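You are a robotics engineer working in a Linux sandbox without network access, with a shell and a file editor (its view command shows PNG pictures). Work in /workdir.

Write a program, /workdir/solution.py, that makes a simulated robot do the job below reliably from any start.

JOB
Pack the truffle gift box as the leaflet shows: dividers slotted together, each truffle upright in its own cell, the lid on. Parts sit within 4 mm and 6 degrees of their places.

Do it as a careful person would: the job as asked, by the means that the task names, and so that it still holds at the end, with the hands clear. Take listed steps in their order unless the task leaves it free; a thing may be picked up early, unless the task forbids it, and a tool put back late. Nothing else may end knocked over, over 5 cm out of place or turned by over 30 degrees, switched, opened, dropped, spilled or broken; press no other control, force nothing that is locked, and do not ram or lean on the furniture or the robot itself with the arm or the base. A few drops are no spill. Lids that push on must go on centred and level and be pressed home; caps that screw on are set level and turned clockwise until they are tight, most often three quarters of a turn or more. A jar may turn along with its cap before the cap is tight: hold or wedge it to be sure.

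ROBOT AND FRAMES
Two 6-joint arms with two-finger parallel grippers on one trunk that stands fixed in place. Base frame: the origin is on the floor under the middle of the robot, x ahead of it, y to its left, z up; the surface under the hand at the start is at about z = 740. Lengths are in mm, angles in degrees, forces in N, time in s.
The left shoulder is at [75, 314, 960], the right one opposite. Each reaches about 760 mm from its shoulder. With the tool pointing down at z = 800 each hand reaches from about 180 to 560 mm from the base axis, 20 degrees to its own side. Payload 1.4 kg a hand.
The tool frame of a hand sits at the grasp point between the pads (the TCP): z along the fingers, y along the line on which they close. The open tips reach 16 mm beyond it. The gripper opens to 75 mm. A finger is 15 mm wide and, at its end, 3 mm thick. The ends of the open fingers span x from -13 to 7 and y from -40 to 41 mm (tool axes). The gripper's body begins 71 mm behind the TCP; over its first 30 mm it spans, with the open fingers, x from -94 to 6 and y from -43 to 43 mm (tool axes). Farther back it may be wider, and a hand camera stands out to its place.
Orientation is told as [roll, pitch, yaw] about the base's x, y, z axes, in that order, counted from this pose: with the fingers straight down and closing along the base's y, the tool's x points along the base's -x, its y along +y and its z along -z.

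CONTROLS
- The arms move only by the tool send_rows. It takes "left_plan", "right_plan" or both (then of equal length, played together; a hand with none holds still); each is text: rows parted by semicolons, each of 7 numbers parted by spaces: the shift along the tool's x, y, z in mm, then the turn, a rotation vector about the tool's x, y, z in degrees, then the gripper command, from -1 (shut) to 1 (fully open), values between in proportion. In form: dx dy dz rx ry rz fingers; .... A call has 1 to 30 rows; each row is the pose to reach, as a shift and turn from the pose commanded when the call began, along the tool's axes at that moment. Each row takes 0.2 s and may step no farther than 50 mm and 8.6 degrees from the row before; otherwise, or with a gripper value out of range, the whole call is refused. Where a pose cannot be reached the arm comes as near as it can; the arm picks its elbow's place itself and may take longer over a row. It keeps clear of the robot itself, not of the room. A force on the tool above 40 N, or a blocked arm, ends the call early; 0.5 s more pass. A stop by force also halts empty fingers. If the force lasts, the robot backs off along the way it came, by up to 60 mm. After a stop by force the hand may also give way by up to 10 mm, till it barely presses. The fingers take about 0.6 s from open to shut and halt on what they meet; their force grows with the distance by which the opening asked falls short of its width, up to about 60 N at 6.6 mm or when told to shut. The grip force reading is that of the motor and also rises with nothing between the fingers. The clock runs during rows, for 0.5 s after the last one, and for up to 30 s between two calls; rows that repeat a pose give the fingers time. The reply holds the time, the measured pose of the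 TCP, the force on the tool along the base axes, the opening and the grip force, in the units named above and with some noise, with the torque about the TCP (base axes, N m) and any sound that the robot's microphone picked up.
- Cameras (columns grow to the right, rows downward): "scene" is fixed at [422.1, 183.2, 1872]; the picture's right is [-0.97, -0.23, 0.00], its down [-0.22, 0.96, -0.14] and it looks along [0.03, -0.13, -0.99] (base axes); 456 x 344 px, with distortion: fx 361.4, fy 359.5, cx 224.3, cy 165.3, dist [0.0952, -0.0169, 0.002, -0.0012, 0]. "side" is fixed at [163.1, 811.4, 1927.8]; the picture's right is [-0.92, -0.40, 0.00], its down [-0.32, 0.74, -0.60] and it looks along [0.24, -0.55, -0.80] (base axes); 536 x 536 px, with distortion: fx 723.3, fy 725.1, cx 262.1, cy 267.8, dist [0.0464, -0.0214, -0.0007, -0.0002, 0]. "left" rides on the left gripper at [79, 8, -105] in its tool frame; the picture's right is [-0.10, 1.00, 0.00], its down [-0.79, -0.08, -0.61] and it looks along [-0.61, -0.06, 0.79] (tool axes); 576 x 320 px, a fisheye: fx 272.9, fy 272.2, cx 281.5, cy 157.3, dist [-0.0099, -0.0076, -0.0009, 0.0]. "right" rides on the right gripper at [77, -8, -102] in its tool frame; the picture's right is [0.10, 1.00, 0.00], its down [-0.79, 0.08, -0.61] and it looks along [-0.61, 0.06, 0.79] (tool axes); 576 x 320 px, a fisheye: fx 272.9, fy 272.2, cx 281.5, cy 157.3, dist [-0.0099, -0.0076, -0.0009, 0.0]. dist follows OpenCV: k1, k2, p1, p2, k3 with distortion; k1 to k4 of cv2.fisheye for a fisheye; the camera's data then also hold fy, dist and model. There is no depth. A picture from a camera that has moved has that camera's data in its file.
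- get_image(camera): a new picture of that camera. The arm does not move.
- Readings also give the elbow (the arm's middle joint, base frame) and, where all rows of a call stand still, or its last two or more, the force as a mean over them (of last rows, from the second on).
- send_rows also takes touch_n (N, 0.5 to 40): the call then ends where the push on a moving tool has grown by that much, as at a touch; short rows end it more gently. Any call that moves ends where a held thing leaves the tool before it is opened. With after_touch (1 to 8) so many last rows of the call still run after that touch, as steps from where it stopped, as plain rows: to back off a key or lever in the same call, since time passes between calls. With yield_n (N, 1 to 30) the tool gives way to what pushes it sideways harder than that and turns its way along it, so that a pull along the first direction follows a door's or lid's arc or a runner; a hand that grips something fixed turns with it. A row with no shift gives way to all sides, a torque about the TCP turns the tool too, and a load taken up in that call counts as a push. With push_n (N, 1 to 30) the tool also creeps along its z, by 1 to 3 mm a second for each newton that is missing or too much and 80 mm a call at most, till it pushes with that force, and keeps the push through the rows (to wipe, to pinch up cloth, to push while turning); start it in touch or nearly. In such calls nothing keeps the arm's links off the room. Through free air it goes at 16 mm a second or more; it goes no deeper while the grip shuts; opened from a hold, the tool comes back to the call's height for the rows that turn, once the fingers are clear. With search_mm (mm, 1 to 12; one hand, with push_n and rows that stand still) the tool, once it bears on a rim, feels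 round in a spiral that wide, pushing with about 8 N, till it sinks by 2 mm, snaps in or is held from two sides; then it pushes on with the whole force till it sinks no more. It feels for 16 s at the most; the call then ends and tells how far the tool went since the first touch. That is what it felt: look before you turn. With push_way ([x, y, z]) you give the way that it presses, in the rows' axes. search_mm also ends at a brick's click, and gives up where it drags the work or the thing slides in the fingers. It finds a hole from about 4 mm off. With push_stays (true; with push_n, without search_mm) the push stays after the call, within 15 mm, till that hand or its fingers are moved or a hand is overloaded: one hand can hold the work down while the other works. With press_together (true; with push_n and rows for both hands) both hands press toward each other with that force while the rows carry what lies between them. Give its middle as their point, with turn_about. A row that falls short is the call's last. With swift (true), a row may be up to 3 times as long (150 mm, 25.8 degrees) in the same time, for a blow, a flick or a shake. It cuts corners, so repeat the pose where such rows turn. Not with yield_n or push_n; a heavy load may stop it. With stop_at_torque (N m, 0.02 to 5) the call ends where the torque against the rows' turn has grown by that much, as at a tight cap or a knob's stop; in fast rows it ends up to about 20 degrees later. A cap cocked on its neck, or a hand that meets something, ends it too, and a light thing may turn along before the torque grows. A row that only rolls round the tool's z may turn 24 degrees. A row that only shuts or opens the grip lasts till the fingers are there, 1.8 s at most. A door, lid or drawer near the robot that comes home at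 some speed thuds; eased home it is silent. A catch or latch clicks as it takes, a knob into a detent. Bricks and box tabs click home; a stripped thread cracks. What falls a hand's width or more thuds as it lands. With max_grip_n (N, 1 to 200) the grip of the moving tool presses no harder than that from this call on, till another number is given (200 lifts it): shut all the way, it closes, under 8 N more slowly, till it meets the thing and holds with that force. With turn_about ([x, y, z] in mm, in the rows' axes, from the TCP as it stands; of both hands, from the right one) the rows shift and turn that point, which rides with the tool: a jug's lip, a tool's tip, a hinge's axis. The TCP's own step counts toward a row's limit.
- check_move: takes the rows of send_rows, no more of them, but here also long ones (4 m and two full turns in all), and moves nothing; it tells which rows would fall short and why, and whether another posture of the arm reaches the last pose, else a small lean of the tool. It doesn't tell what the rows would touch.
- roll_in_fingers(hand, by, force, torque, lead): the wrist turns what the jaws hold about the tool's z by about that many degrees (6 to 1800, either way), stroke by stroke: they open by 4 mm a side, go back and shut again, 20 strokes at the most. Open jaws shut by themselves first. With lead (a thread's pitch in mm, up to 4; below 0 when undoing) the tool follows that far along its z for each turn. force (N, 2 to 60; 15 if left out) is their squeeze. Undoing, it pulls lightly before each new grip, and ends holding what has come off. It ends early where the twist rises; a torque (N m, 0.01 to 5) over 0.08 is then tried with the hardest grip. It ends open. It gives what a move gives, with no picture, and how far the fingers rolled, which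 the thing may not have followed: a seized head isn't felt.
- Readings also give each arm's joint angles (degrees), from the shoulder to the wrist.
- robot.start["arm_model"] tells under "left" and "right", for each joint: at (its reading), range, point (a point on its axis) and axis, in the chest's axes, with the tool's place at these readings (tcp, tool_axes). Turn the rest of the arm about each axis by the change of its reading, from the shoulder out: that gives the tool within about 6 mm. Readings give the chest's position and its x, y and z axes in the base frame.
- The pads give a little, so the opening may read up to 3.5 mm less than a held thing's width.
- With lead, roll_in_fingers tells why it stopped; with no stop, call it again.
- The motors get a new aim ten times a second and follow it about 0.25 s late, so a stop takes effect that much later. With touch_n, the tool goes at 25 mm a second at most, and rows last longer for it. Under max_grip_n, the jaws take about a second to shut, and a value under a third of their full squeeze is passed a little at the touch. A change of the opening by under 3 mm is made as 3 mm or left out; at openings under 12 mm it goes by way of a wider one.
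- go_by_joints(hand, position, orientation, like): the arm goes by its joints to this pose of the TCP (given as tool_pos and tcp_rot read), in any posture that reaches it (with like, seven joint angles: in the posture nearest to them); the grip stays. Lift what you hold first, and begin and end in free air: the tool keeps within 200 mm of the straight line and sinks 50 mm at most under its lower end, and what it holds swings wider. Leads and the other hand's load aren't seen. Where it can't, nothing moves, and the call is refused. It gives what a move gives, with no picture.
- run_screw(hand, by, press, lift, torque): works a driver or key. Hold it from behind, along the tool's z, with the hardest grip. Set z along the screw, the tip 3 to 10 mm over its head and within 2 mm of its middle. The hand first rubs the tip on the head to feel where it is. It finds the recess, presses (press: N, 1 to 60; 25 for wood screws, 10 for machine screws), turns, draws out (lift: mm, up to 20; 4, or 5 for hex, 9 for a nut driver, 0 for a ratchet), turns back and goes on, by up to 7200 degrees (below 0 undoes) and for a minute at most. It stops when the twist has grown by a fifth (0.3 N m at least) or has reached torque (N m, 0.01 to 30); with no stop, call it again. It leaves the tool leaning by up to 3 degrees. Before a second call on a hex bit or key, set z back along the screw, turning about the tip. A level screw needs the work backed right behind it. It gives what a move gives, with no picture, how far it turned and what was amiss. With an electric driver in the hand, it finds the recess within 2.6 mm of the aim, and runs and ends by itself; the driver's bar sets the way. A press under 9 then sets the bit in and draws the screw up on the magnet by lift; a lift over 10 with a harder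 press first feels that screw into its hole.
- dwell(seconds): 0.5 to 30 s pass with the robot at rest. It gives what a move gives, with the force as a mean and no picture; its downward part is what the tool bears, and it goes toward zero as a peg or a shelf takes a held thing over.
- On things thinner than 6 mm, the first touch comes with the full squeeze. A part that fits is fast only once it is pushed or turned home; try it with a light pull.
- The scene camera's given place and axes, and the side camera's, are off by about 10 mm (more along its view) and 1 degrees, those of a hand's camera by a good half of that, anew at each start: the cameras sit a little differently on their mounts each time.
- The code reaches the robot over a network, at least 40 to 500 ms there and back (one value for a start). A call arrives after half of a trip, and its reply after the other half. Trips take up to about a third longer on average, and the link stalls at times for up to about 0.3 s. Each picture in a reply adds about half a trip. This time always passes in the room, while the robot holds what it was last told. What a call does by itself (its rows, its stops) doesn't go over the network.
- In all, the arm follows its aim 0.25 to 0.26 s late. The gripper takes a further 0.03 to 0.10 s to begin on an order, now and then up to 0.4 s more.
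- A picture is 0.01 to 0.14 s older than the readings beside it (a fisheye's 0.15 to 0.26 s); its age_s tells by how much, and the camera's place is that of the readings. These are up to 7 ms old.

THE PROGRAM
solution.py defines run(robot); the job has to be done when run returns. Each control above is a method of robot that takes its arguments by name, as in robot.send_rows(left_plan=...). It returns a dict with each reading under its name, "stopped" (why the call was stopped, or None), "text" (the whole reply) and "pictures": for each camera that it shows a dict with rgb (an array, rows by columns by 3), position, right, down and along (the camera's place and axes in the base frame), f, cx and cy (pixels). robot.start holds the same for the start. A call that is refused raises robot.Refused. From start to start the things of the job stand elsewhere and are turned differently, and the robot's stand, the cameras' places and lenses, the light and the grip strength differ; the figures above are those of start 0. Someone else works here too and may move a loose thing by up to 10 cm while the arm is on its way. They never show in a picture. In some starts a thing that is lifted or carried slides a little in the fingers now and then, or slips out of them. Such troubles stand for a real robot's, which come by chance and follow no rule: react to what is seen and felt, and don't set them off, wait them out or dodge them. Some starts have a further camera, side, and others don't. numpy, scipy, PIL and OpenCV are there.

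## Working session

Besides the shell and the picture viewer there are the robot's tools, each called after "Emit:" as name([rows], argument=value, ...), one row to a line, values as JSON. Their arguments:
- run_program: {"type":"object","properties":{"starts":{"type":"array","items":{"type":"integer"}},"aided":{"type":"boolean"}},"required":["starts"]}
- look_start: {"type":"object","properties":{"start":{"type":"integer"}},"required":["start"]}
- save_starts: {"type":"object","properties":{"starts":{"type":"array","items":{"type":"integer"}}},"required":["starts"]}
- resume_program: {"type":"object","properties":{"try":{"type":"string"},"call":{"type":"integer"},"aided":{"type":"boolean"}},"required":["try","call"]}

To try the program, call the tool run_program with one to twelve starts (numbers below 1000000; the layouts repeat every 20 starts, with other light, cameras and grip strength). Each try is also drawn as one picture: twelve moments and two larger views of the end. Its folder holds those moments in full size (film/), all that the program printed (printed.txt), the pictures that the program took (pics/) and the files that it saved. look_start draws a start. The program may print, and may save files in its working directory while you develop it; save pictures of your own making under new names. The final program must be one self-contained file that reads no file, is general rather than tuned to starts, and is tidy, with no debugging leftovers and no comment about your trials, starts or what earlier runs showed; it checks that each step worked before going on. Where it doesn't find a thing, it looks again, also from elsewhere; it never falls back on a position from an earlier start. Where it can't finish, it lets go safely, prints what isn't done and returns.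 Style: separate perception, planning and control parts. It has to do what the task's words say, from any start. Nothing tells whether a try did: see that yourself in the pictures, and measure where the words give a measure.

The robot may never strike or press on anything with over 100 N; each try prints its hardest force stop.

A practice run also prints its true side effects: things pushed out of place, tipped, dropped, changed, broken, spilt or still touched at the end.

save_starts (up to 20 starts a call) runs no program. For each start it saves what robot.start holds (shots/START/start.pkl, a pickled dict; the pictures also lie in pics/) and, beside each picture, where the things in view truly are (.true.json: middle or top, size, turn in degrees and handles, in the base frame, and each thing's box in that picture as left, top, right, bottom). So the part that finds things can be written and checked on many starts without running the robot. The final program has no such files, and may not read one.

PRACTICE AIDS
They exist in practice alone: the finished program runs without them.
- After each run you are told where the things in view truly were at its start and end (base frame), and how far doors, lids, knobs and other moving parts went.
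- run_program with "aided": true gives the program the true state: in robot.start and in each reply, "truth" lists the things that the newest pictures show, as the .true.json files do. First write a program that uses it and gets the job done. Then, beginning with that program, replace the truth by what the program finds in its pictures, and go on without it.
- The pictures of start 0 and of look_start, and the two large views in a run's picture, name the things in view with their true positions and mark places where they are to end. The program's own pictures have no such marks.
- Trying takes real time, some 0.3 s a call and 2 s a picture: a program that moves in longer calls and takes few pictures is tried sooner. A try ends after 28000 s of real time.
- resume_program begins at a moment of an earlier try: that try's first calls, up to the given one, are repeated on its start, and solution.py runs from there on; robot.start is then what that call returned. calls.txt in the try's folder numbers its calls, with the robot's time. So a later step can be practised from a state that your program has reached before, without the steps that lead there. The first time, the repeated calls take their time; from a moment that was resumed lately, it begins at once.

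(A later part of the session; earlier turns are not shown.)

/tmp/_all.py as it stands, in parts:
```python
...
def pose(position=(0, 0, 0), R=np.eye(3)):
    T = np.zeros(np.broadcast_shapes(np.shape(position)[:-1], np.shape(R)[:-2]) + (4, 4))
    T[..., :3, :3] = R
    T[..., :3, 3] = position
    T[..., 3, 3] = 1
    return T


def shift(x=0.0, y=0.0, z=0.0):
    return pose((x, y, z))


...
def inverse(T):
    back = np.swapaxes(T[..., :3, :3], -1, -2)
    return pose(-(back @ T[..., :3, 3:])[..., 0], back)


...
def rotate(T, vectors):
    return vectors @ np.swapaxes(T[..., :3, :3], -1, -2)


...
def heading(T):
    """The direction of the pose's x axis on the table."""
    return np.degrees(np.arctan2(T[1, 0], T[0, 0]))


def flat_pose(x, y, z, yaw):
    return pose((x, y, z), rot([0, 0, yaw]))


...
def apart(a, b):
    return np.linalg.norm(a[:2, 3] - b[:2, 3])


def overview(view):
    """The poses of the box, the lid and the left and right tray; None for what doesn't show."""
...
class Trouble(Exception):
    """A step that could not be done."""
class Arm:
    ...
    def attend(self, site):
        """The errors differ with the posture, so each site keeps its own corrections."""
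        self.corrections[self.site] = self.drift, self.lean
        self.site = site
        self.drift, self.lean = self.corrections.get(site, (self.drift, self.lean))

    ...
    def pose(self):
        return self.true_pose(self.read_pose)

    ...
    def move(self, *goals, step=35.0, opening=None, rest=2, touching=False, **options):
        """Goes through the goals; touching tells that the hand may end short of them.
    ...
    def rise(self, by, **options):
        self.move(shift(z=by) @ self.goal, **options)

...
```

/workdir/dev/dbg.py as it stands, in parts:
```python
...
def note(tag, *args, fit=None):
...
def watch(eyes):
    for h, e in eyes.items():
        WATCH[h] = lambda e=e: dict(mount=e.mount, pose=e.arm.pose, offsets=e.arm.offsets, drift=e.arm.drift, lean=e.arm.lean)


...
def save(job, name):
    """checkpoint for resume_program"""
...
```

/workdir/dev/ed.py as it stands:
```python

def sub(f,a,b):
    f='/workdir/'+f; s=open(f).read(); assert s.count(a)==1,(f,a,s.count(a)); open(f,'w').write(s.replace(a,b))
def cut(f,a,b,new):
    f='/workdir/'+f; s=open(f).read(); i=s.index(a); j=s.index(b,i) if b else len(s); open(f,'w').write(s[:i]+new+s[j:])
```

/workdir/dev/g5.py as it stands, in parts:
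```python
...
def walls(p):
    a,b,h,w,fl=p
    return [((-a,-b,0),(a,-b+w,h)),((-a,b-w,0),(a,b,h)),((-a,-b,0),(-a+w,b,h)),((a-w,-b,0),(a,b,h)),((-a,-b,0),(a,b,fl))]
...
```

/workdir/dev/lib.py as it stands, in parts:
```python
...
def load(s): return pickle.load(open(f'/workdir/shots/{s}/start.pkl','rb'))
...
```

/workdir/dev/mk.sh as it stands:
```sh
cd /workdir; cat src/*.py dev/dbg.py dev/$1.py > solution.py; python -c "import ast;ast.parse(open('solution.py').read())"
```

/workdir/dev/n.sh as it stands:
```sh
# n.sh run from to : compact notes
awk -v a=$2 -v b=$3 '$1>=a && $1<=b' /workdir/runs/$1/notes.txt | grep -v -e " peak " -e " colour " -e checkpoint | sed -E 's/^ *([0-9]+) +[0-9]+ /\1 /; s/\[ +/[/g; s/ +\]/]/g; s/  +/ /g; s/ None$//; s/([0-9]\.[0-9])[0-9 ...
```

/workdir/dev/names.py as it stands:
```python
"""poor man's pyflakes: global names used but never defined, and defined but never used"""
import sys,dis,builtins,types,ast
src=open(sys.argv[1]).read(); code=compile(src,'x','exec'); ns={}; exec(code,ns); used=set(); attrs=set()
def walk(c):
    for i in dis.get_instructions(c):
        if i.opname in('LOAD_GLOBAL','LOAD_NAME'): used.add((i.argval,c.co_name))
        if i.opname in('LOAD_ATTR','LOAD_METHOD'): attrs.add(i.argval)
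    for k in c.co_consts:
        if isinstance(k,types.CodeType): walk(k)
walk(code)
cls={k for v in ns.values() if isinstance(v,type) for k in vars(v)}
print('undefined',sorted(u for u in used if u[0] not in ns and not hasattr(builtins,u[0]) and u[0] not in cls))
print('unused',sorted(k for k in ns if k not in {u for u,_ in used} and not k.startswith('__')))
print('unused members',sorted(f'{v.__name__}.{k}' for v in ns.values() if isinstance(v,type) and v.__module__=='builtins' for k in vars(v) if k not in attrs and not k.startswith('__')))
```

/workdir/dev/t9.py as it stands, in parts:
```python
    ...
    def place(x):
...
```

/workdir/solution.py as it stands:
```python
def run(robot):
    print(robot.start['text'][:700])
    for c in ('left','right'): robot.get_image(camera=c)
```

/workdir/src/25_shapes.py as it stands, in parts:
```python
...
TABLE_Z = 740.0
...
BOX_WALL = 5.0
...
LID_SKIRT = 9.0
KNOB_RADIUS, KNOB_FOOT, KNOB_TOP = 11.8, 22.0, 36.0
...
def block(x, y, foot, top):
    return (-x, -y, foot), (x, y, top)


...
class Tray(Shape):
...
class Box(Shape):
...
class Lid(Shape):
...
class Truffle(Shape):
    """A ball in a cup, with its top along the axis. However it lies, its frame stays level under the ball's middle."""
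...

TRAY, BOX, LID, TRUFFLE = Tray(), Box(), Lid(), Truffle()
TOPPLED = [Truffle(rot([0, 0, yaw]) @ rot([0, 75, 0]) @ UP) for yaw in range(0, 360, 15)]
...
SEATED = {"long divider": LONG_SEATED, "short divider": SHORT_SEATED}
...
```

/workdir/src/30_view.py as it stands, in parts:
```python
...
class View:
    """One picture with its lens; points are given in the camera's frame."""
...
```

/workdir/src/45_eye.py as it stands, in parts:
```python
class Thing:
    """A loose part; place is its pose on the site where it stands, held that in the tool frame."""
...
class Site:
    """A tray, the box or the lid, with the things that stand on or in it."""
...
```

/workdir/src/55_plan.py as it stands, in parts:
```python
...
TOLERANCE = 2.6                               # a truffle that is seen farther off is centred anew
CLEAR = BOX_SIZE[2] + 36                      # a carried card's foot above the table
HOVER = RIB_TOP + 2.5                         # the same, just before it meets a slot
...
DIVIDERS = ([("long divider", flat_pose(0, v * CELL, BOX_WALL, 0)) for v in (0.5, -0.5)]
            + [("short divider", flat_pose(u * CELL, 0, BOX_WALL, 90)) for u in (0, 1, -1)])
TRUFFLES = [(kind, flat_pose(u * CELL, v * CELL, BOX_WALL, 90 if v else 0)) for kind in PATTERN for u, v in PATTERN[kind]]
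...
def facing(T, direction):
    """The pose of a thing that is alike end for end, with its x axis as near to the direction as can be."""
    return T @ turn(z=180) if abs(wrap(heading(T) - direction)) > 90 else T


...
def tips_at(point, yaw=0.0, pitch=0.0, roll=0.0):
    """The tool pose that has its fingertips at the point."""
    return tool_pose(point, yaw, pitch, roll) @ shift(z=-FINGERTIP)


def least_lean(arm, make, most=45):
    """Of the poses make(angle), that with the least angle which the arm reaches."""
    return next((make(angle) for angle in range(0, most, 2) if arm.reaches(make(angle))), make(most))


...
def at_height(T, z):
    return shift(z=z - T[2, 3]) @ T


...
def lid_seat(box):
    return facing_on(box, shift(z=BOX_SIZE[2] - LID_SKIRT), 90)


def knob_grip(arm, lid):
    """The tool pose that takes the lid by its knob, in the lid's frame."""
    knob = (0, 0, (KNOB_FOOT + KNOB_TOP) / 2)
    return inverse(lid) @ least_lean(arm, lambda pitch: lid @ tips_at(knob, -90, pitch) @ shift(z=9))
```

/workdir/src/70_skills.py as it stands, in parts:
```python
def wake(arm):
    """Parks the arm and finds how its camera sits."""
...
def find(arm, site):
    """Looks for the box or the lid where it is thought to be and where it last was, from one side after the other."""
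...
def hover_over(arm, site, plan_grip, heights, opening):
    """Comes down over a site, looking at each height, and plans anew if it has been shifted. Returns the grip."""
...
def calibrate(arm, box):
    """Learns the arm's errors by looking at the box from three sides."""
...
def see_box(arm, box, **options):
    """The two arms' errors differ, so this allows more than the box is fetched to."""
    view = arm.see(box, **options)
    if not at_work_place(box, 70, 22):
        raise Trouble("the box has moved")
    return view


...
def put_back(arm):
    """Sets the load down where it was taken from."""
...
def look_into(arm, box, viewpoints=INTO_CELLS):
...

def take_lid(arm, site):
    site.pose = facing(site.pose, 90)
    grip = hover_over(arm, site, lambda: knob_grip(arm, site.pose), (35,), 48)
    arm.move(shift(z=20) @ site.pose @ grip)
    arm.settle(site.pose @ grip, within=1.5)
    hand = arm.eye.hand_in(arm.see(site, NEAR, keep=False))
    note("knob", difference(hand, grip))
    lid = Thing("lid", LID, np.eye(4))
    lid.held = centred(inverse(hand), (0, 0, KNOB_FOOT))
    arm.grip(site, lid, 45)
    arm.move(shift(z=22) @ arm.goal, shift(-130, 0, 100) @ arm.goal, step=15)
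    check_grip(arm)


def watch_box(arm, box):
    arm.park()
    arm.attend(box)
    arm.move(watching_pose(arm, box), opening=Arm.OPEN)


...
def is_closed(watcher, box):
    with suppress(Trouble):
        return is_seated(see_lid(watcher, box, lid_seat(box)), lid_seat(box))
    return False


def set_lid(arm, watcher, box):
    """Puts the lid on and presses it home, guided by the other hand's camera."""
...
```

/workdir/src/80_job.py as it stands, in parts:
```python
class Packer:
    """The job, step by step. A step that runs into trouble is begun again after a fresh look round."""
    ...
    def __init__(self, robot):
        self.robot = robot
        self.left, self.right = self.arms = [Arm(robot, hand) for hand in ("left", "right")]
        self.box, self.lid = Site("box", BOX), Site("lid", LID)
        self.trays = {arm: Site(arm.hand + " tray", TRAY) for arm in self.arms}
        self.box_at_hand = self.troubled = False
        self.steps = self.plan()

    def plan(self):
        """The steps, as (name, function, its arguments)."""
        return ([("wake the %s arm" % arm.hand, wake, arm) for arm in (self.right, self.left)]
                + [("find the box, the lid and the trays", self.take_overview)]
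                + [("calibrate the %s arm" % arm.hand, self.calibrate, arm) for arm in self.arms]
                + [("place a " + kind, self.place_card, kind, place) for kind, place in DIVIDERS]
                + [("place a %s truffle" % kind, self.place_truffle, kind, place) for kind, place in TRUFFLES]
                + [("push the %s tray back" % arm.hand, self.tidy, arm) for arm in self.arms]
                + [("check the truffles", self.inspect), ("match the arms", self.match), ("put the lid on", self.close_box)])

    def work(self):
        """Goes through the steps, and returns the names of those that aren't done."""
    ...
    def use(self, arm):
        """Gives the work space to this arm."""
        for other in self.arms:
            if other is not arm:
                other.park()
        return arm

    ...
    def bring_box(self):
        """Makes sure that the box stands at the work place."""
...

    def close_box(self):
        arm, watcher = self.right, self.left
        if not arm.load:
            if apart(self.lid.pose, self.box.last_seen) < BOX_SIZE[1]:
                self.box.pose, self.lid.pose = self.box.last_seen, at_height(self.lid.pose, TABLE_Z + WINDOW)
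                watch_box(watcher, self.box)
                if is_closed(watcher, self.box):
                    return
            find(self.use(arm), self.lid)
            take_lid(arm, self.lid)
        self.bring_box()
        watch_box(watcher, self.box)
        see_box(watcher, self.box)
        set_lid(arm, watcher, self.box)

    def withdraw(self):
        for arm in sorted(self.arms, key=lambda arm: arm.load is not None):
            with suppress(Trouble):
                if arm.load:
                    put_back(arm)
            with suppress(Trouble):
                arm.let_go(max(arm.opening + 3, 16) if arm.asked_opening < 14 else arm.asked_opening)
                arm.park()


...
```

Emit:
resume_program(try="046_start4006", call=535)

```text
start 4006: the program ran to its end; ended at 831 s after 2 calls; force stops 0; side effects: gift lid is still touched; picture: runs/050_start4006/film.png
truly, at the start (base frame, mm): gift box middle [566.0, -10.0, 759.0], turned -113.0 degrees; long divider middle [658.0, 350.0, 759.0], turned -90.0 degrees; long divider middle [698.0, 350.0, 759.0], turned -90.0 degrees; short divider middle [448.0, -275.0, 759.0], turned -90.0 degrees; short divider middle [483.0, -275.0, 759.0], turned -90.0 degrees; short divider middle [518.0, -275.0, 759.0], turned -90.0 degrees; carob truffle middle [468.0, 437.0, 763.0], turned -90.0 degrees; carob truffle middle [468.0, 379.0, 763.0], turned -90.0 degrees; carob truffle middle [468.0, 321.0, 763.0], turned -90.0 degrees; carob truffle middle [468.0, 263.0, 763.0], turned -90.0 degrees; coconut truffle middle [528.0, 437.0, 763.0], turned -90.0 degrees; coconut truffle middle [528.0, 379.0, 763.0], turned -90.0 degrees; coconut truffle middle [528.0, 321.0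, 763.0], turned -90.0 degrees; coconut truffle middle [528.0, 263.0, 763.0], turned -90.0 degrees; raspberry truffle middle [588.0, 437.0, 763.0], turned -90.0 degrees; raspberry truffle middle [588.0, 379.0, 763.0], turned -90.0 degrees
truly, at the end (base frame, mm): gift box middle [415.0, 10.0, 759.0], turned -86.0 degrees; long divider middle [394.0, 8.0, 756.0], turned -86.0 degrees; long divider middle [436.0, 11.0, 756.0], turned -86.0 degrees; short divider middle [416.0, 9.0, 756.0], turned -175.0 degrees; short divider middle [412.0, 52.0, 756.0], turned -175.0 degrees; short divider middle [419.0, -33.0, 756.0], turned -175.0 degrees; carob truffle middle [463.0, -51.0, 760.0], turned -118.0 degrees; carob truffle middle [450.0, 75.0, 760.0], turned -113.0 degrees; carob truffle middle [381.0, -57.0, 763.0], turned -93.0 degrees; carob truffle middle [370.0, 65.0, 760.0], turned -81.0 degrees; coconut truffle middle [455.0, -9.0, 760.0], turned -116.0 degrees; coconut truffle middle [377.0, 24.0, 760.0], turned -98.0 degrees; coconut truffle middle [425.0, -53.0, 760.0], turned -177.0 degrees; coconut truffle middle [410.0, 70.0, 760.0], turned -173.0 degrees; raspberry truffle middle [452.0, 32.0, 760.0], turned -115.0 degrees; raspberry truffle middle [380.0, -20.0, 762.0], turned -92.0 degrees
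t: 830.1
left_tool_pos: [395.1, 199.4, 861.2]
left_tcp_rot: [1.2, -11.5, -26.7]
left_ft_force: [-2.2, 0.9, 1.2]
left_mean force: [-1.2, 0.41, 0.29]
left_wrist_torque: [0.03, 0.01, 0.06]
left_gripper_width: 74.5
left_grip_force: 0.0
left_joint angles: [17.5, 20.7, 0.0, 106.8, 41.0, 89.3, -9.0]
left_elbow: [168.0, 265.9, 1206.9]
right_tool_pos: [409.4, 11.5, 802.2]
right_tcp_rot: [3.5, -26.3, -0.3]
right_ft_force: [-2.6, -1.1, 14.1]
right_mean force: [-2.22, -1.22, 13.64]
right_wrist_torque: [-0.1, 0.09, -0.01]
right_gripper_width: 22.6
right_grip_force: 43.0
right_joint angles: [43.7, 39.8, 0.0, 93.3, 25.0, 105.3, 40.2]
right_elbow: [196.9, -168.9, 1163.0]
right joints allow a turn about the
```

```bash
cd /workdir; ls runs/050_start4006/pics/*.png runs/048_start4006/pics/*.png | tr '\n' ' '; python - <<'E'
from PIL import Image, ImageDraw
import glob
fs=['runs/046_start4006/pics/584_left.png',sorted(glob.glob('runs/050_start4006/pics/*left.png'))[-1],sorted(glob.glob('runs/048_start4006/pics/*left.png'))[-4]]
W=Image.new('RGB',(600*3,690+320))
for k,n in enumerate(fs):
    i=Image.open(n).rotate(180).crop((325,30,525,260)).resize((600,690),Image.BICUBIC); ImageDraw.Draw(i).text((60,5),n,fill='yellow'); W.paste(i,(600*k,0))
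W.paste(Image.open(sorted(glob.glob('runs/050_start4006/pics/*right.png'))[-1]).rotate(180),(600,690))
W.paste(Image.open('runs/046_start4006/pics/570_right.png').rotate(180),(0,690))
W.save('/tmp/a.png')
E
```

```text
runs/048_start4006/pics/586_left.png runs/048_start4006/pics/587_left.png runs/048_start4006/pics/589_left.png runs/048_start4006/pics/591_left.png runs/048_start4006/pics/593_left.png runs/048_start4006/pics/595_left.png runs/050_start4006/pics/588_left.png runs/050_start4006/pics/589_right.png 
```

View /tmp/a.png

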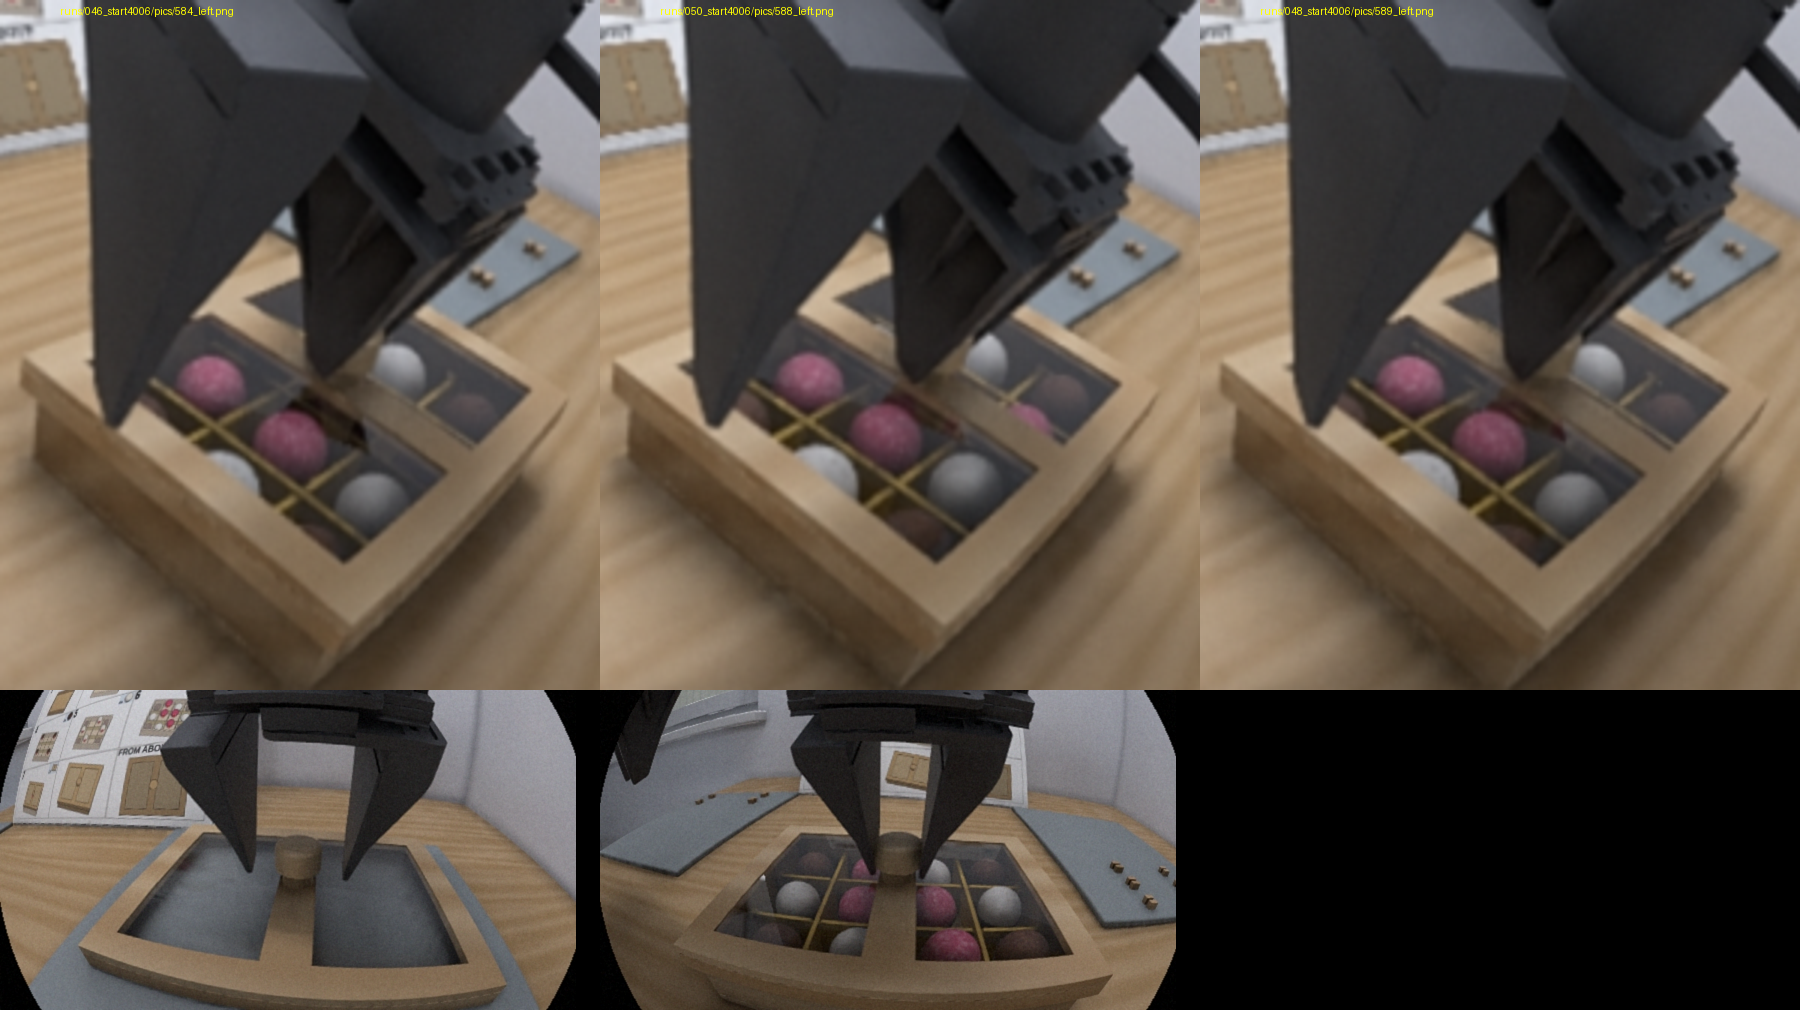

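```bash
cd /workdir; cp old/final_046.py solution.py; sed -n 60,200p src/25_shapes.py; grep -n "def check_cell" -A32 src/50_survey.py; grep -n "def flavour" -A22 src/50_survey.py
```

```text
    def facing(self, eye):
        """The same edges, directed so that their normals in a picture point to the brighter side."""
        side = (np.cross(self.points - eye, self.tangents) * self.brighter).sum(1)
        return Edges(self.points, np.where(side[:, None] < 0, -self.tangents, self.tangents), self.brighter)

    @property
    def signed(self):
        return self.brighter.any(1)


class Shape:
    """A thing's edges, and the blocks that make up its body."""

    def __init__(self, edges, blocks):
        self.edges, self.blocks = edges, blocks

    def outline(self, eye):
        return self.edges

    def hides(self, points, eye):
        hidden = np.zeros(len(points), bool)
        ray = np.where(np.abs(points - eye) < 1e-9, 1e-9, points - eye)
        for low, high in self.blocks:
            a, b = (np.add(low, 0.15) - eye) / ray, (np.add(high, -0.15) - eye) / ray
            enters, leaves = np.minimum(a, b).max(1), np.maximum(a, b).min(1)
            hidden |= (enters < leaves) & (enters < 1) & (leaves > 0)
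        return hidden


def block(x, y, foot, top):
    return (-x, -y, foot), (x, y, top)


def uprights(x, y, foot, top, spacing=3.0):
    return sum((Edges.line([(s * x, t * y, foot), (s * x, t * y, top)], spacing) for s in (1, -1) for t in (1, -1)), Edges())


class Tray(Shape):
    def __init__(self):
        x, y, z = TRAY_SIZE
        super().__init__(Edges.rectangle(x, y, z - 0.6, 1, 6), [block(x, y, 0, z - 0.6)])

    def outline(self, eye):
        outward = np.cross(self.edges.tangents, UP)
        near = ((eye - self.edges.points) * outward).sum(1) > 0
        return self.edges[~near] + self.edges[near].moved(shift(z=1.5 - TRAY_SIZE[2]))


class Box(Shape):
    def __init__(self):
        x, y, z = BOX_SIZE
        u, v = x - BOX_WALL, y - BOX_WALL
        edges = (Edges.rectangle(x, y, z) + Edges.rectangle(u, v, z, -1) + Edges.rectangle(u, v, BOX_WALL, 0, 5)
                 + Edges.rectangle(x, y, 0, 1, 4) + uprights(x, y, 0, z) + uprights(u, v, BOX_WALL, z))
        for end in (u - 3, 3 - u):
            for middle in (CELL / 2, -CELL / 2):
                for side in (1, -1):
                    rib = [(end, middle + 1.6 * side, h) for h in (BOX_WALL + 2, RIB_TOP - 3)]
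                    edges += Edges.line(rib, 3, (0, side, 0))
        super().__init__(edges, [((-x, -y, 0), (x, -v, z)), ((-x, v, 0), (x, y, z)), ((-x, -y, 0), (-u, y, z)),
                                 ((u, -y, 0), (x, y, z)), block(x, y, 0, BOX_WALL)])


class Divider(Shape):
    def __init__(self, length, slots, slots_up):
        self.half = length / 2
        y, top = CARD_THICKNESS / 2, CARD_HEIGHT
        whole = [(-self.half, self.half)]
        slot_sides = [slot + side for slot in slots for side in (-2.5, 2.5)]
        self.stretches = stops = np.sort([*whole[0]] + slot_sides).reshape(-1, 2)
        self.tops = sum((Edges.line([(a, 0, top), (b, 0, top)]) for a, b in (stops if slots_up else whole)), Edges())
        self.feet = sum((Edges.line([(a, 0, 0), (b, 0, 0)]) for a, b in (whole if slots_up else stops)), Edges())
        super().__init__(Edges(), [block(self.half, y, 0, top)])

    def outline(self, eye):
        edges = Edges()
        for side in np.array([0.5, -0.5]) * (CARD_THICKNESS + GOLD_BLOOM):
            shows = eye[1] / side > 1
            line = self.feet if shows else self.tops
            edges += Edges(line.points + (0, side, 0), line.tangents, (0, -side, 0))
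            for end in (self.half, -self.half):
                if shows != (eye[0] / end > 1) and abs(eye[1]) > 0.15 * eye[2]:
                    edges += Edges.line([(end, side, 1), (end, side, CARD_HEIGHT - 1)], 2.5, (-end, 0, 0))
        for end in (self.half, -self.half) if abs(eye[1]) < 0.2 * eye[2] else ():
            z = 0 if eye[0] / end > 1 else CARD_HEIGHT
            edges += Edges.line([(end, -0.3, z), (end, 0.3, z)], 0.12, (-end, 0, 0))
        return edges


class Seated(Shape):
    """A divider in the box, where its bright top shows best."""

    def __init__(self, divider):
        y = (CARD_THICKNESS + GOLD_BLOOM) / 2
        lines = [Edges.line([(a, side * y, CARD_HEIGHT), (b, side * y, CARD_HEIGHT)], 3, (0, -side, 0))
                 for a, b in divider.stretches for side in (1, -1)]
        super().__init__(sum(lines, Edges()), divider.blocks)


class Lid(Shape):
    def __init__(self):
        x, y, z = LID_SIZE
        frame, bar = 15.4, 10.0
        pane = (x - frame - bar) / 2
        edges = Edges.rectangle(x, y, z, 1) + Edges.rectangle(x, y, 0, 0, 5) + uprights(x, y, 0, z)
        for side in (1, -1):
            edges += Edges.rectangle(pane, y - frame, z).moved(shift(side * (bar + pane)))
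        super().__init__(edges, [block(x, y, 0, z), block(9, 9, z, KNOB_TOP - 1)])

    def outline(self, eye):
        across = unit(np.cross(eye, UP)) * KNOB_RADIUS
        sides = [Edges.line([side * across + (0, 0, z) for z in (KNOB_FOOT, KNOB_TOP - 3)], 2) for side in (1, -1)]
        return sum(sides, self.edges)


class Truffle(Shape):
    """A ball in a cup, with its top along the axis. However it lies, its frame stays level under the ball's middle."""

    CENTRE = np.array([0, 0, TRUFFLE_MIDDLE])

    def __init__(self, axis=UP):
        self.axis = axis
        self.stance = pose(self.CENTRE, rot(unit(np.cross(UP, axis)) * np.degrees(np.arccos(axis[2])))) @ pose(-self.CENTRE)
        super().__init__(Edges(), [block(x, y, 0, 2 * TRUFFLE_MIDDLE) for x, y in ((14, 7), (11, 11), (7, 14))])

    @staticmethod
    def rims(centres, eye, count):
        """Points and tangents round the outlines of balls, lowest point first."""
        ray = centres[..., None, :] - eye
        share = TRUFFLE_RADIUS / np.linalg.norm(ray, axis=-1, keepdims=True)
        across = unit(np.cross(ray, [0.01, 0.02, 1]))
        down = np.cross(unit(ray), across)
        angles = np.linspace(0, 2 * np.pi, count, endpoint=False)[:, None]
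        outward = np.cos(angles) * down + np.sin(angles) * across
        points = centres[..., None, :] - ray * share ** 2 + outward * TRUFFLE_RADIUS * np.sqrt(1 - share ** 2)
        return points, np.cross(unit(ray), outward)

    @staticmethod
    def cups(feet, eye, count):
        """Points and tangents along the near side of standing cups, at their feet and at their rims."""
        angles = np.arctan2(*(eye - feet).T[1::-1])[:, None] + np.linspace(-1, 1, count)
161:def check_cell(box, views, cell):
162-    """Lists anew what is in the cell. A truffle that was stood there is taken to be upright still."""
163-    known = next((thing for thing in box.things if in_cell(thing, cell)), None)
164-    if known and known.shape is TRUFFLE and box.fit(known, views, (3, 3, 1)) > 0.3 and flavour(box, views, known):
165-        return
166-    box.things = [thing for thing in box.things if thing is not known]
167-    add_truffle(box, views, cell, 3, 0.3, 0.35)
168-
169-
170-def find_seated(box, views, kind, place):
171-    """Adds a divider to the box's list if it shows at its place there."""
172-    thing = Thing(kind, SEATED[kind], place)
173-    if box.fit(thing, views, (0.5, 1, 0.5)) > 0.5:
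174-        box.things.append(thing)
175-
176-
177-def find_dividers(tray, views):
178-    grid = tray_grid(0)
179-    column = grid[:, :, None] + np.outer((3, 7, 11, 15, 19), (0, 0, 1))
180-    gold, count = 0.0, 0.0
181-    for view in views:
182-        colours, shown = view.sample(column)
183-        share = np.clip((yellowness(colours) - yellowness(view.grey) - 0.06) / 0.12, 0, 1)
184-        gold += (share * shown).mean(-1)
185-        count += shown.mean(-1)
186-    gold = (gold / np.maximum(count, 0.8)).astype(np.float32)
187-    yaws = np.arange(0, 180, 3.0)
188-    half = int(SHORT_DIVIDER.half / GRID_STEP)
189-    bar = np.zeros((2 * half + 1,) * 2, np.float32)
190-    bar[half] = 1 / len(bar)
191-    bars = [cv2.warpAffine(bar, cv2.getRotationMatrix2D((half, half), -yaw, 1), bar.shape) for yaw in yaws]
192-    for _ in range(8):
193-        scores = np.array([cv2.filter2D(gold, -1, bar, borderType=cv2.BORDER_CONSTANT) for bar in bars])
64:def flavour(site, views, truffle):
65-    """A truffle's kind by its colour; None if mostly something else shows there. Cups often look like carob."""
66-    points, votes = apply(truffle.place, Truffle.CENTRE) + TRUFFLE_RADIUS * ALL_ROUND, 0.0
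67-    for view in views:
68-        eye = view.pose[:3, 3]
69-        facing = (unit(eye - points) * ALL_ROUND).sum(1)
70-        votes += (facing * (facing > 0.35) * ~site.hides(points, eye, truffle)) @ materials(view, points)
71-    best = (votes[:len(FLAVOURS)] * (0.4, 1, 1)).argmax()
72-    note("flavour", FLAVOURS[best], float(votes[:CUP + 1].sum() / max(votes.sum(), 1)), votes)
73-    return FLAVOURS[best] if votes[:CUP + 1].sum() > 0.5 * votes.sum() and votes[best] > 8 else None
74-
75-
76-def add_truffle(site, views, place, spread, least, least_toppled):
77-    """Adds a truffle to the site's list if one shows near this place, with at least that share of its outline.
78-
79-    It is taken to stand, unless a toppled one fits clearly better.
80-    """
81-    truffle = Thing("truffle", TRUFFLE, place)
82-    support = site.fit(truffle, views, (spread, spread, 1))
83-    truffle.kind = flavour(site, views, truffle)
84-    if not truffle.kind:
85-        return False
86-    trials = [Thing(truffle.kind, shape, truffle.place) for shape in TOPPLED if support < 0.92]
```

```bash
cd /workdir; sed -n 225,236p src/25_shapes.py; python - <<'E'
import sys; sys.path.insert(0,'dev')
from ed import *
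f='src/25_shapes.py'
sub(f,'''class Lid(Shape):
    def __init__(self):
''','''class Lid(Shape):
    def __init__(self, see_through=False):
''')
sub(f,'''        super().__init__(edges, [block(x, y, 0, z), block(9, 9, z, KNOB_TOP - 1)])
''','''        panes_out = walls(x, y, frame, z) + [block(bar, y, LID_SKIRT, z)]
        super().__init__(edges, (panes_out if see_through else [block(x, y, 0, z)]) + [block(9, 9, z, KNOB_TOP - 1)])
''')
sub(f,'''def uprights(''','''def walls(x, y, thickness, top):
    u, v = x - thickness, y - thickness
    return [((-x, -y, 0), (x, -v, top)), ((-x, v, 0), (x, y, top)), ((-x, -y, 0), (-u, y, top)), ((u, -y, 0), (x, y, top))]


def uprights(''')
sub(f,'''        super().__init__(edges, [((-x, -y, 0), (x, -v, z)), ((-x, v, 0), (x, y, z)), ((-x, -y, 0), (-u, y, z)),
                                 ((u, -y, 0), (x, y, z)), block(x, y, 0, BOX_WALL)])
''','''        super().__init__(edges, walls(x, y, BOX_WALL, z) + [block(x, y, 0, BOX_WALL)])
''')
sub(f,'TRAY, BOX, LID, TRUFFLE = Tray(), Box(), Lid(), Truffle()','TRAY, BOX, LID, LID_FRAME, TRUFFLE = Tray(), Box(), Lid(), Lid(see_through=True), Truffle()')

f='src/70_skills.py'
sub(f,'''def take_lid(arm, site):
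    site.pose = facing(site.pose, 90)
    grip = hover_over(arm, site, lambda: knob_grip(arm, site.pose), (35,), 48)
''','''def take_lid(arm, site):
    """The grip suits both the lid's place and its home, if it has one."""
    site.pose = facing(site.pose, 90)
    arm.attend(site)
    grip = hover_over(arm, site, lambda: knob_grip(arm, [T for T in (site.pose, site.home) if T is not None]), (35,), 48)
''')
sub(f,'''    arm.move(shift(z=22) @ arm.goal, shift(-130, 0, 100) @ arm.goal, step=15)
''','''    arm.rise(24, step=6, rest=0, touching=True)
    arm.move(shift(-130, 0, 78) @ arm.goal, step=15)
''')
sub('src/55_plan.py','''def knob_grip(arm, lid):
    """The tool pose that takes the lid by its knob, in the lid's frame."""
    knob = (0, 0, (KNOB_FOOT + KNOB_TOP) / 2)
    return inverse(lid) @ least_lean(arm, lambda pitch: lid @ tips_at(knob, -90, pitch) @ shift(z=9))
''','''def knob_grip(arm, places):
    """How the lid is held so that the arm reaches these places with it, in its own frame."""
    lid, knob = max(places, key=lambda T: apart(T, pose(arm.chain.root))), (0, 0, (KNOB_FOOT + KNOB_TOP) / 2)
    return inverse(lid) @ least_lean(arm, lambda pitch: lid @ tips_at(knob, -90, pitch) @ shift(z=9))
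''')
open('/workdir/src/70_skills.py','a').write('''

def jolted_truffles(arm, box):
    """Looks through the lid's panes, and returns the truffles that are off their places."""
    lid = Thing("lid", LID_FRAME, lid_seat(box))
    box.things.append(lid)
    try:
        views = look_into(arm, box)
        seen = [truffle for truffle in box.truffles if box.fit(truffle, views, (3, 3, 1)) > 0.55]
    finally:
        box.things.remove(lid)
    note("through", *["%+.1f,%+.1f" % tuple(t.place[:2, 3] - min((p for _, p in TRUFFLES), key=lambda p: apart(p, t.place))[:2, 3]) for t in seen])
    return [truffle for truffle in seen if min(apart(truffle.place, place) for _, place in TRUFFLES) > JOLTED]
''')
sub('src/55_plan.py','CLEAR = BOX','JOLTED = 3.8                                  # the same under the lid, which has to come off for it\nCLEAR = BOX')

f='src/80_job.py'
sub(f,'''        self.steps = self.plan()
''','''        self.reopenings = 0
        self.steps = self.plan()
''')
sub(f,'''                + [("check the truffles", self.inspect), ("match the arms", self.match), ("put the lid on", self.close_box)])
''','''                + self.plan_closing())

    def plan_closing(self):
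        return [("check the truffles", self.inspect), ("match the arms", self.match), ("put the lid on", self.close_box),
                ("check the truffles under the lid", self.inspect_closed)]
''')
sub(f,'''            take_lid(arm, self.lid)
''','''            take_lid(arm, self.lid)
            self.lid.home = self.lid.pose if self.lid.home is None else self.lid.home
''')
sub(f,'''    def withdraw(self):
''','''    def inspect_closed(self):
        """The box may have had a jolt while the lid went on: then it is opened, and the last steps are done anew."""
        if jolted_truffles(self.use(self.left), self.box):
            if self.reopenings == 2:
                raise Trouble("a truffle stays off its place")
            print("Truffles have shifted under the lid.")
            self.reopenings += 1
            self.steps += [("take the lid off again", self.open_box)] + self.plan_closing()

    def open_box(self):
        """Takes the lid back to where it lay."""
        arm = self.right
        if not arm.load:
            watch_box(self.left, self.box)
            if not is_closed(self.left, self.box):
                return
            on_box = Site("lid", LID)
            on_box.pose, on_box.home = self.box.pose @ lid_seat(self.box), self.lid.home
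            arm.attend(self.box)
            take_lid(arm, on_box)
        self.lid.pose, arm.load.source = self.lid.home, self.lid
        put_back(arm)

    def withdraw(self):
''')
E
cat > dev/e21.py <<'E'


def main(robot):
    for h in ('left', 'right'): robot.start['pictures'][h] = robot.get_image(camera=h)['pictures'][h]
    robot.start['pictures'].setdefault('scene', None)
    job = Packer(robot); watch({a.hand: a.eye for a in job.arms})
    for a in job.arms[::-1]: wake(a)
    st = pickle.load(open('/workdir/shots/3006/start.pkl', 'rb'))
    ov = overview(View(st['pictures']['scene']))
    job.lid.pose = facing(ov['lid'], 90); job.trays[job.left].pose = ov['left']; job.trays[job.right].pose = ov['right']
    job.lid.home = job.lid.pose; print('lid home', job.lid.home[:3, 3], heading(job.lid.home))
    box = job.box; box.pose = box.last_seen = flat_pose(415, 10, TABLE_Z, -86); job.box_at_hand = True
    box.things = [Thing(k, SEATED[k], p) for k, p in DIVIDERS] + [Thing(k, TRUFFLE, p) for k, p in TRUFFLES]
    lid = Thing('lid', LID_FRAME, lid_seat(box)); box.things.append(lid)
    for a in job.arms[::-1]: calibrate(job.use(a), box)
    job.right.attend(job.lid); job.right.attend(box)
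    box.things.remove(lid)
    job.steps = job.plan()[-1:]
    undone = job.work(); job.withdraw(); print('undone', undone)
E
sed -i 's/job.steps = job.plan()\[-job.steps - (int(path.split(.\/.)\[-2\]\[:3\]) < 40):\]/age = int(path.split("\/")[-2][:3]); job.steps = job.plan()[-job.steps - (age < 40) - (age < 46):]; job.__dict__.setdefault("reopenings", 0)/' dev/dbg.py; grep -n "age <" dev/dbg.py; sh dev/mk.sh e21; ls shots/3006; grep -n "root" src/20_kin.py
```

```text
        along = np.clip(((self.CENTRE - eye) * ray).sum(1) / (ray * ray).sum(1), 0, 1)
        return np.linalg.norm(eye + along[:, None] * ray - self.CENTRE, axis=1) < TRUFFLE_RADIUS - 0.2


TRAY, BOX, LID, TRUFFLE = Tray(), Box(), Lid(), Truffle()
TOPPLED = [Truffle(rot([0, 0, yaw]) @ rot([0, 75, 0]) @ UP) for yaw in range(0, 360, 15)]
LONG_DIVIDER = Divider(166.0, (-CELL, 0.0, CELL), slots_up=True)
SHORT_DIVIDER = Divider(122.0, (-CELL / 2, CELL / 2), slots_up=False)
LONG_SEATED, SHORT_SEATED = Seated(LONG_DIVIDER), Seated(SHORT_DIVIDER)
CELLS = [pose((u * CELL, v * CELL, BOX_WALL)) for u in (-1.5, -0.5, 0.5, 1.5) for v in (-1, 0, 1)]
SEATED = {"long divider": LONG_SEATED, "short divider": SHORT_SEATED}

95:    age = int(path.split("/")[-2][:3]); job.steps = job.plan()[-job.steps - (age < 40) - (age < 46):]; job.__dict__.setdefault("reopenings", 0); job.troubled = False
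pics
start.pkl
12:        self.root = np.array([60.0, 300.0 * side, 960.0])
16:        offsets = (self.root, (20, 0, 0), (0, 0, self.UPPER), (0, 0, self.FORE), (0, 0, -self.WRIST), (0, 0, 0))
29:        x, y, z = wrist[:3, 3] - self.root
```

```bash
cd /workdir; python - <<'E'
import sys; sys.path.insert(0,'dev')
from ed import *
sub('src/70_skills.py','''    """The grip suits both the lid's place and its home, if it has one."""
    site.pose = facing(site.pose, 90)
    arm.attend(site)
    grip = hover_over(arm, site, lambda: knob_grip(arm, [T for T in (site.pose, site.home) if T is not None]), (35,), 48)
''','''    site.pose = facing(site.pose, 90)
    site.home = site.pose if site.home is None else site.home
    arm.attend(site)
    grip = hover_over(arm, site, lambda: knob_grip(arm, (site.pose, site.home)), (35,), 48)
''')
sub('src/80_job.py','''            self.lid.home = self.lid.pose if self.lid.home is None else self.lid.home
''','')
E
sh dev/mk.sh e21; python dev/names.py solution.py | head -1
```

```text
undefined [('_s', '<module>')]
```

Emit:
resume_program(try="046_start4006", call=543)

```text
start 4006: the program ran to its end; ended at 1518 s after 326 calls; force stops 0; side effects: none; picture: runs/051_start4006/film.png
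truly, at the start (base frame, mm): gift box middle [566.0, -10.0, 759.0], turned -113.0 degrees; long divider middle [658.0, 350.0, 759.0], turned -90.0 degrees; long divider middle [698.0, 350.0, 759.0], turned -90.0 degrees; short divider middle [448.0, -275.0, 759.0], turned -90.0 degrees; short divider middle [483.0, -275.0, 759.0], turned -90.0 degrees; short divider middle [518.0, -275.0, 759.0], turned -90.0 degrees; carob truffle middle [468.0, 437.0, 763.0], turned -90.0 degrees; carob truffle middle [468.0, 379.0, 763.0], turned -90.0 degrees; carob truffle middle [468.0, 321.0, 763.0], turned -90.0 degrees; carob truffle middle [468.0, 263.0, 763.0], turned -90.0 degrees; coconut truffle middle [528.0, 437.0, 763.0], turned -90.0 degrees; coconut truffle middle [528.0, 379.0, 763.0], turned -90.0 degrees; coconut truffle middle [528.0, 321.0, 763.0], turned -90.0 degrees; coconut truffle middle [528.0, 263.0, 763.0], turned -90.0 degrees; raspberry truffle middle [588.0, 437.0, 763.0], turned -90.0 degrees; raspberry truffle middle [588.0, 379.0, 763.0], turned -90.0 degrees
truly, at the end (base frame, mm): gift box middle [415.0, 10.0, 759.0], turned -86.0 degrees; long divider middle [395.0, 8.0, 756.0], turned -86.0 degrees; long divider middle [437.0, 11.0, 756.0], turned -86.0 degrees; short divider middle [416.0, 9.0, 756.0], turned -175.0 degrees; short divider middle [413.0, 52.0, 756.0], turned -175.0 degrees; short divider middle [419.0, -33.0, 756.0], turned -176.0 degrees; carob truffle middle [464.0, -51.0, 760.0], turned -118.0 degrees; carob truffle middle [451.0, 75.0, 760.0], turned -113.0 degrees; carob truffle middle [382.0, -57.0, 763.0], turned -93.0 degrees; carob truffle middle [371.0, 65.0, 760.0], turned -81.0 degrees; coconut truffle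 middle [456.0, -9.0, 760.0], turned -116.0 degrees; coconut truffle middle [377.0, 24.0, 760.0], turned -98.0 degrees; coconut truffle middle [425.0, -53.0, 760.0], turned -177.0 degrees; coconut truffle middle [411.0, 70.0, 760.0], turned -173.0 degrees; raspberry truffle middle [453.0, 32.0, 760.0], turned -115.0 degrees; raspberry truffle middle [381.0, -20.0, 762.0], turned -93.0 degrees
lid home [ 656.69 -277.62  748.  ] 90.10470902012189
Truffles have shifted under the lid.
Trouble (check the truffles): lost sight of the box
Trouble (check the truffles): can't find the box
Trouble (check the truffles): can't find the box
Trouble (check the truffles): can't find the box
Trouble (check the truffles): can't find the box
Trouble (match the arms): can't find the box
Trouble (match the arms): can't find the box
Trouble (match the arms): can't find the box
Trouble (match the arms): can't find the box
Trouble (match the arms): can't find the box
Truffles have shifted under the lid.
Trouble (check the truffles): a truffle is missing from its cell
Trouble (check the truffles): can't find the box
Trouble (check the truffles): can't find the box
Trouble (check the truffles): can't find the box
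Trouble (check the truffles): can't find the box
Trouble (match the arms): can't find the box
Trouble (match the arms): can't find the box
Trouble (match the arms): can't find the box
Trouble (match the arms): can't find the box
Trouble (match the arms): can't find the box
Trouble (check the truffles under the lid): a truffle stays off its place
Trouble (check the truffles under the lid): a truffle stays off its place
Trouble (check the truffles under the lid): a truffle stays off its place
Trouble (check the truffles under the lid): a truffle stays off its place
Trouble (check the truffles under the lid): a truffle stays off its place
undone ['check the truffles', 'match the arms', 'check the truffles', 'match the arms', 'check the truffles under the lid']
```

```bash
cd /workdir; sh dev/n.sh 051_start4006 18 50 170 | grep -v " move " | head -60
```

```text
18 mount left 1.0 [0.2 5.4 8.8 -0.5 -0. -0.1]
20 locate right box 0.6 [-3.1 -2.0 -1.3 -0.7 -1.6 -0.5]
21 locate right box 0.6 [-0. -0.0 -0. -0.1 0.0 0.0]
21 learn right [0.6 -1.5 0.2 -0.9 5.4 -0.9 -0.0 -0.0 0.0] 0.39
23 locate right box 0.7 [0.1 -0.3 0.0 0.2 -0.4 -0.1]
23 learn right [0.7 -1.7 0.6 -1.3 6.3 -0.8 -0.3 -0.0 0.3] 0.80
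25 locate right box 0.5 [2.1 2.5 -0.2 -0.6 -0.5 -0.4]
25 learn right [0.8 -2.0 0.3 -1.4 6.8 -1.0 -1.1 -1.4 -0.1] 1.70
28 locate left box 0.7 [-2.7 4.2 -2.4 1.8 -3.6 -1.8]
29 locate left box 0.7 [-0.0 0.1 -0.0 -0.0 0. -0.0]
29 learn left [-3.7 -1.6 0.3 -9.1 13.7 1.1 0.0 -0.0 -0.0] 0.93
31 locate left box 0.6 [-2.4 0.2 -0.2 0.3 0.2 -0.5]
31 learn left [-4.0 -0.8 2.7 -10.6 13.2 1.2 1.0 1.2 2.7] 1.00
33 locate left box 0.7 [1.7 -0.6 -0.1 -1.7 0.1 0.2]
33 learn left [-3.8 -0.9 2.3 -10.1 13.7 0.6 -1.8 0.4 -0.3] 1.27
33 step check the truffles under the lid
35 locate left box 0.6 [-1.6 0.9 -0.1 0.2 0.1 -0.4]
37 locate left box 0.7 [2.8 -1.4 -0.0 -0.8 -0.1 0.5]
37 fit carob 0.7 [2.4 0.2 0. 0.]
37 fit carob 0.8 [-2.4 0.3 0. 0.]
37 fit carob 0.7 [5.0 -3.1 0. -0.]
37 fit carob 0.9 [0.6 -4.7 0. -0.]
37 fit coconut 0.7 [0.3 5.6 0. -0.]
37 fit coconut 0.7 [2.1 -1. 0. -0.]
37 fit coconut 0.9 [-2.9 -0.2 0. 0.]
37 fit coconut 0.6 [4.1 -4.7 0. 0.]
37 fit raspberry 0.7 [-0.1 2.9 0. -0.]
37 fit raspberry 0.7 [0.5 -0.5 0. 0.]
37 fit raspberry 0.7 [-3.1 -0.7 0. 0.]
37 fit raspberry 0.8 [5.9 -7.4 -0. -0.]
37 through -0.2,+2.5 -0.4,-2.4 +3.2,+5.0 +4.7,+0.7 +0.4,+5.7 +2.2,-1.0 +0.3,-2.9 +4.7,+4.1 -0.1,+3.0 +0.5,-0.5 +0.7,-3.2 +7.4,+5.9
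37 step take the lid off again
40 locate left box 0.7 [0.8 -1.7 -0.0 -0.0 0.0 -0.0]
40 in_hand 0.9 [4.5 1.4 -4.6 0.3 -0.5 0.1]
40 lid [-4.5 -1.4 25.4 -0.9 -0.5 -179.8] [] []
40 step check the truffles
42 locate left box 0.4 [-2.4 3.1 0.2 0.9 0.1 -0.6]
43 locate left box 0.4 [-2.4 3.0 0.2 0.9 0.1 -0.6]
43 TROUBLE check the truffles lost sight of the box
47 locate left box 0.4 [-0.9 1.6 0.4 1.1 0. -0.1]
49 locate left box 0.4 [-3.0 4.0 0.2 3.4 0.4 -0.5]
```

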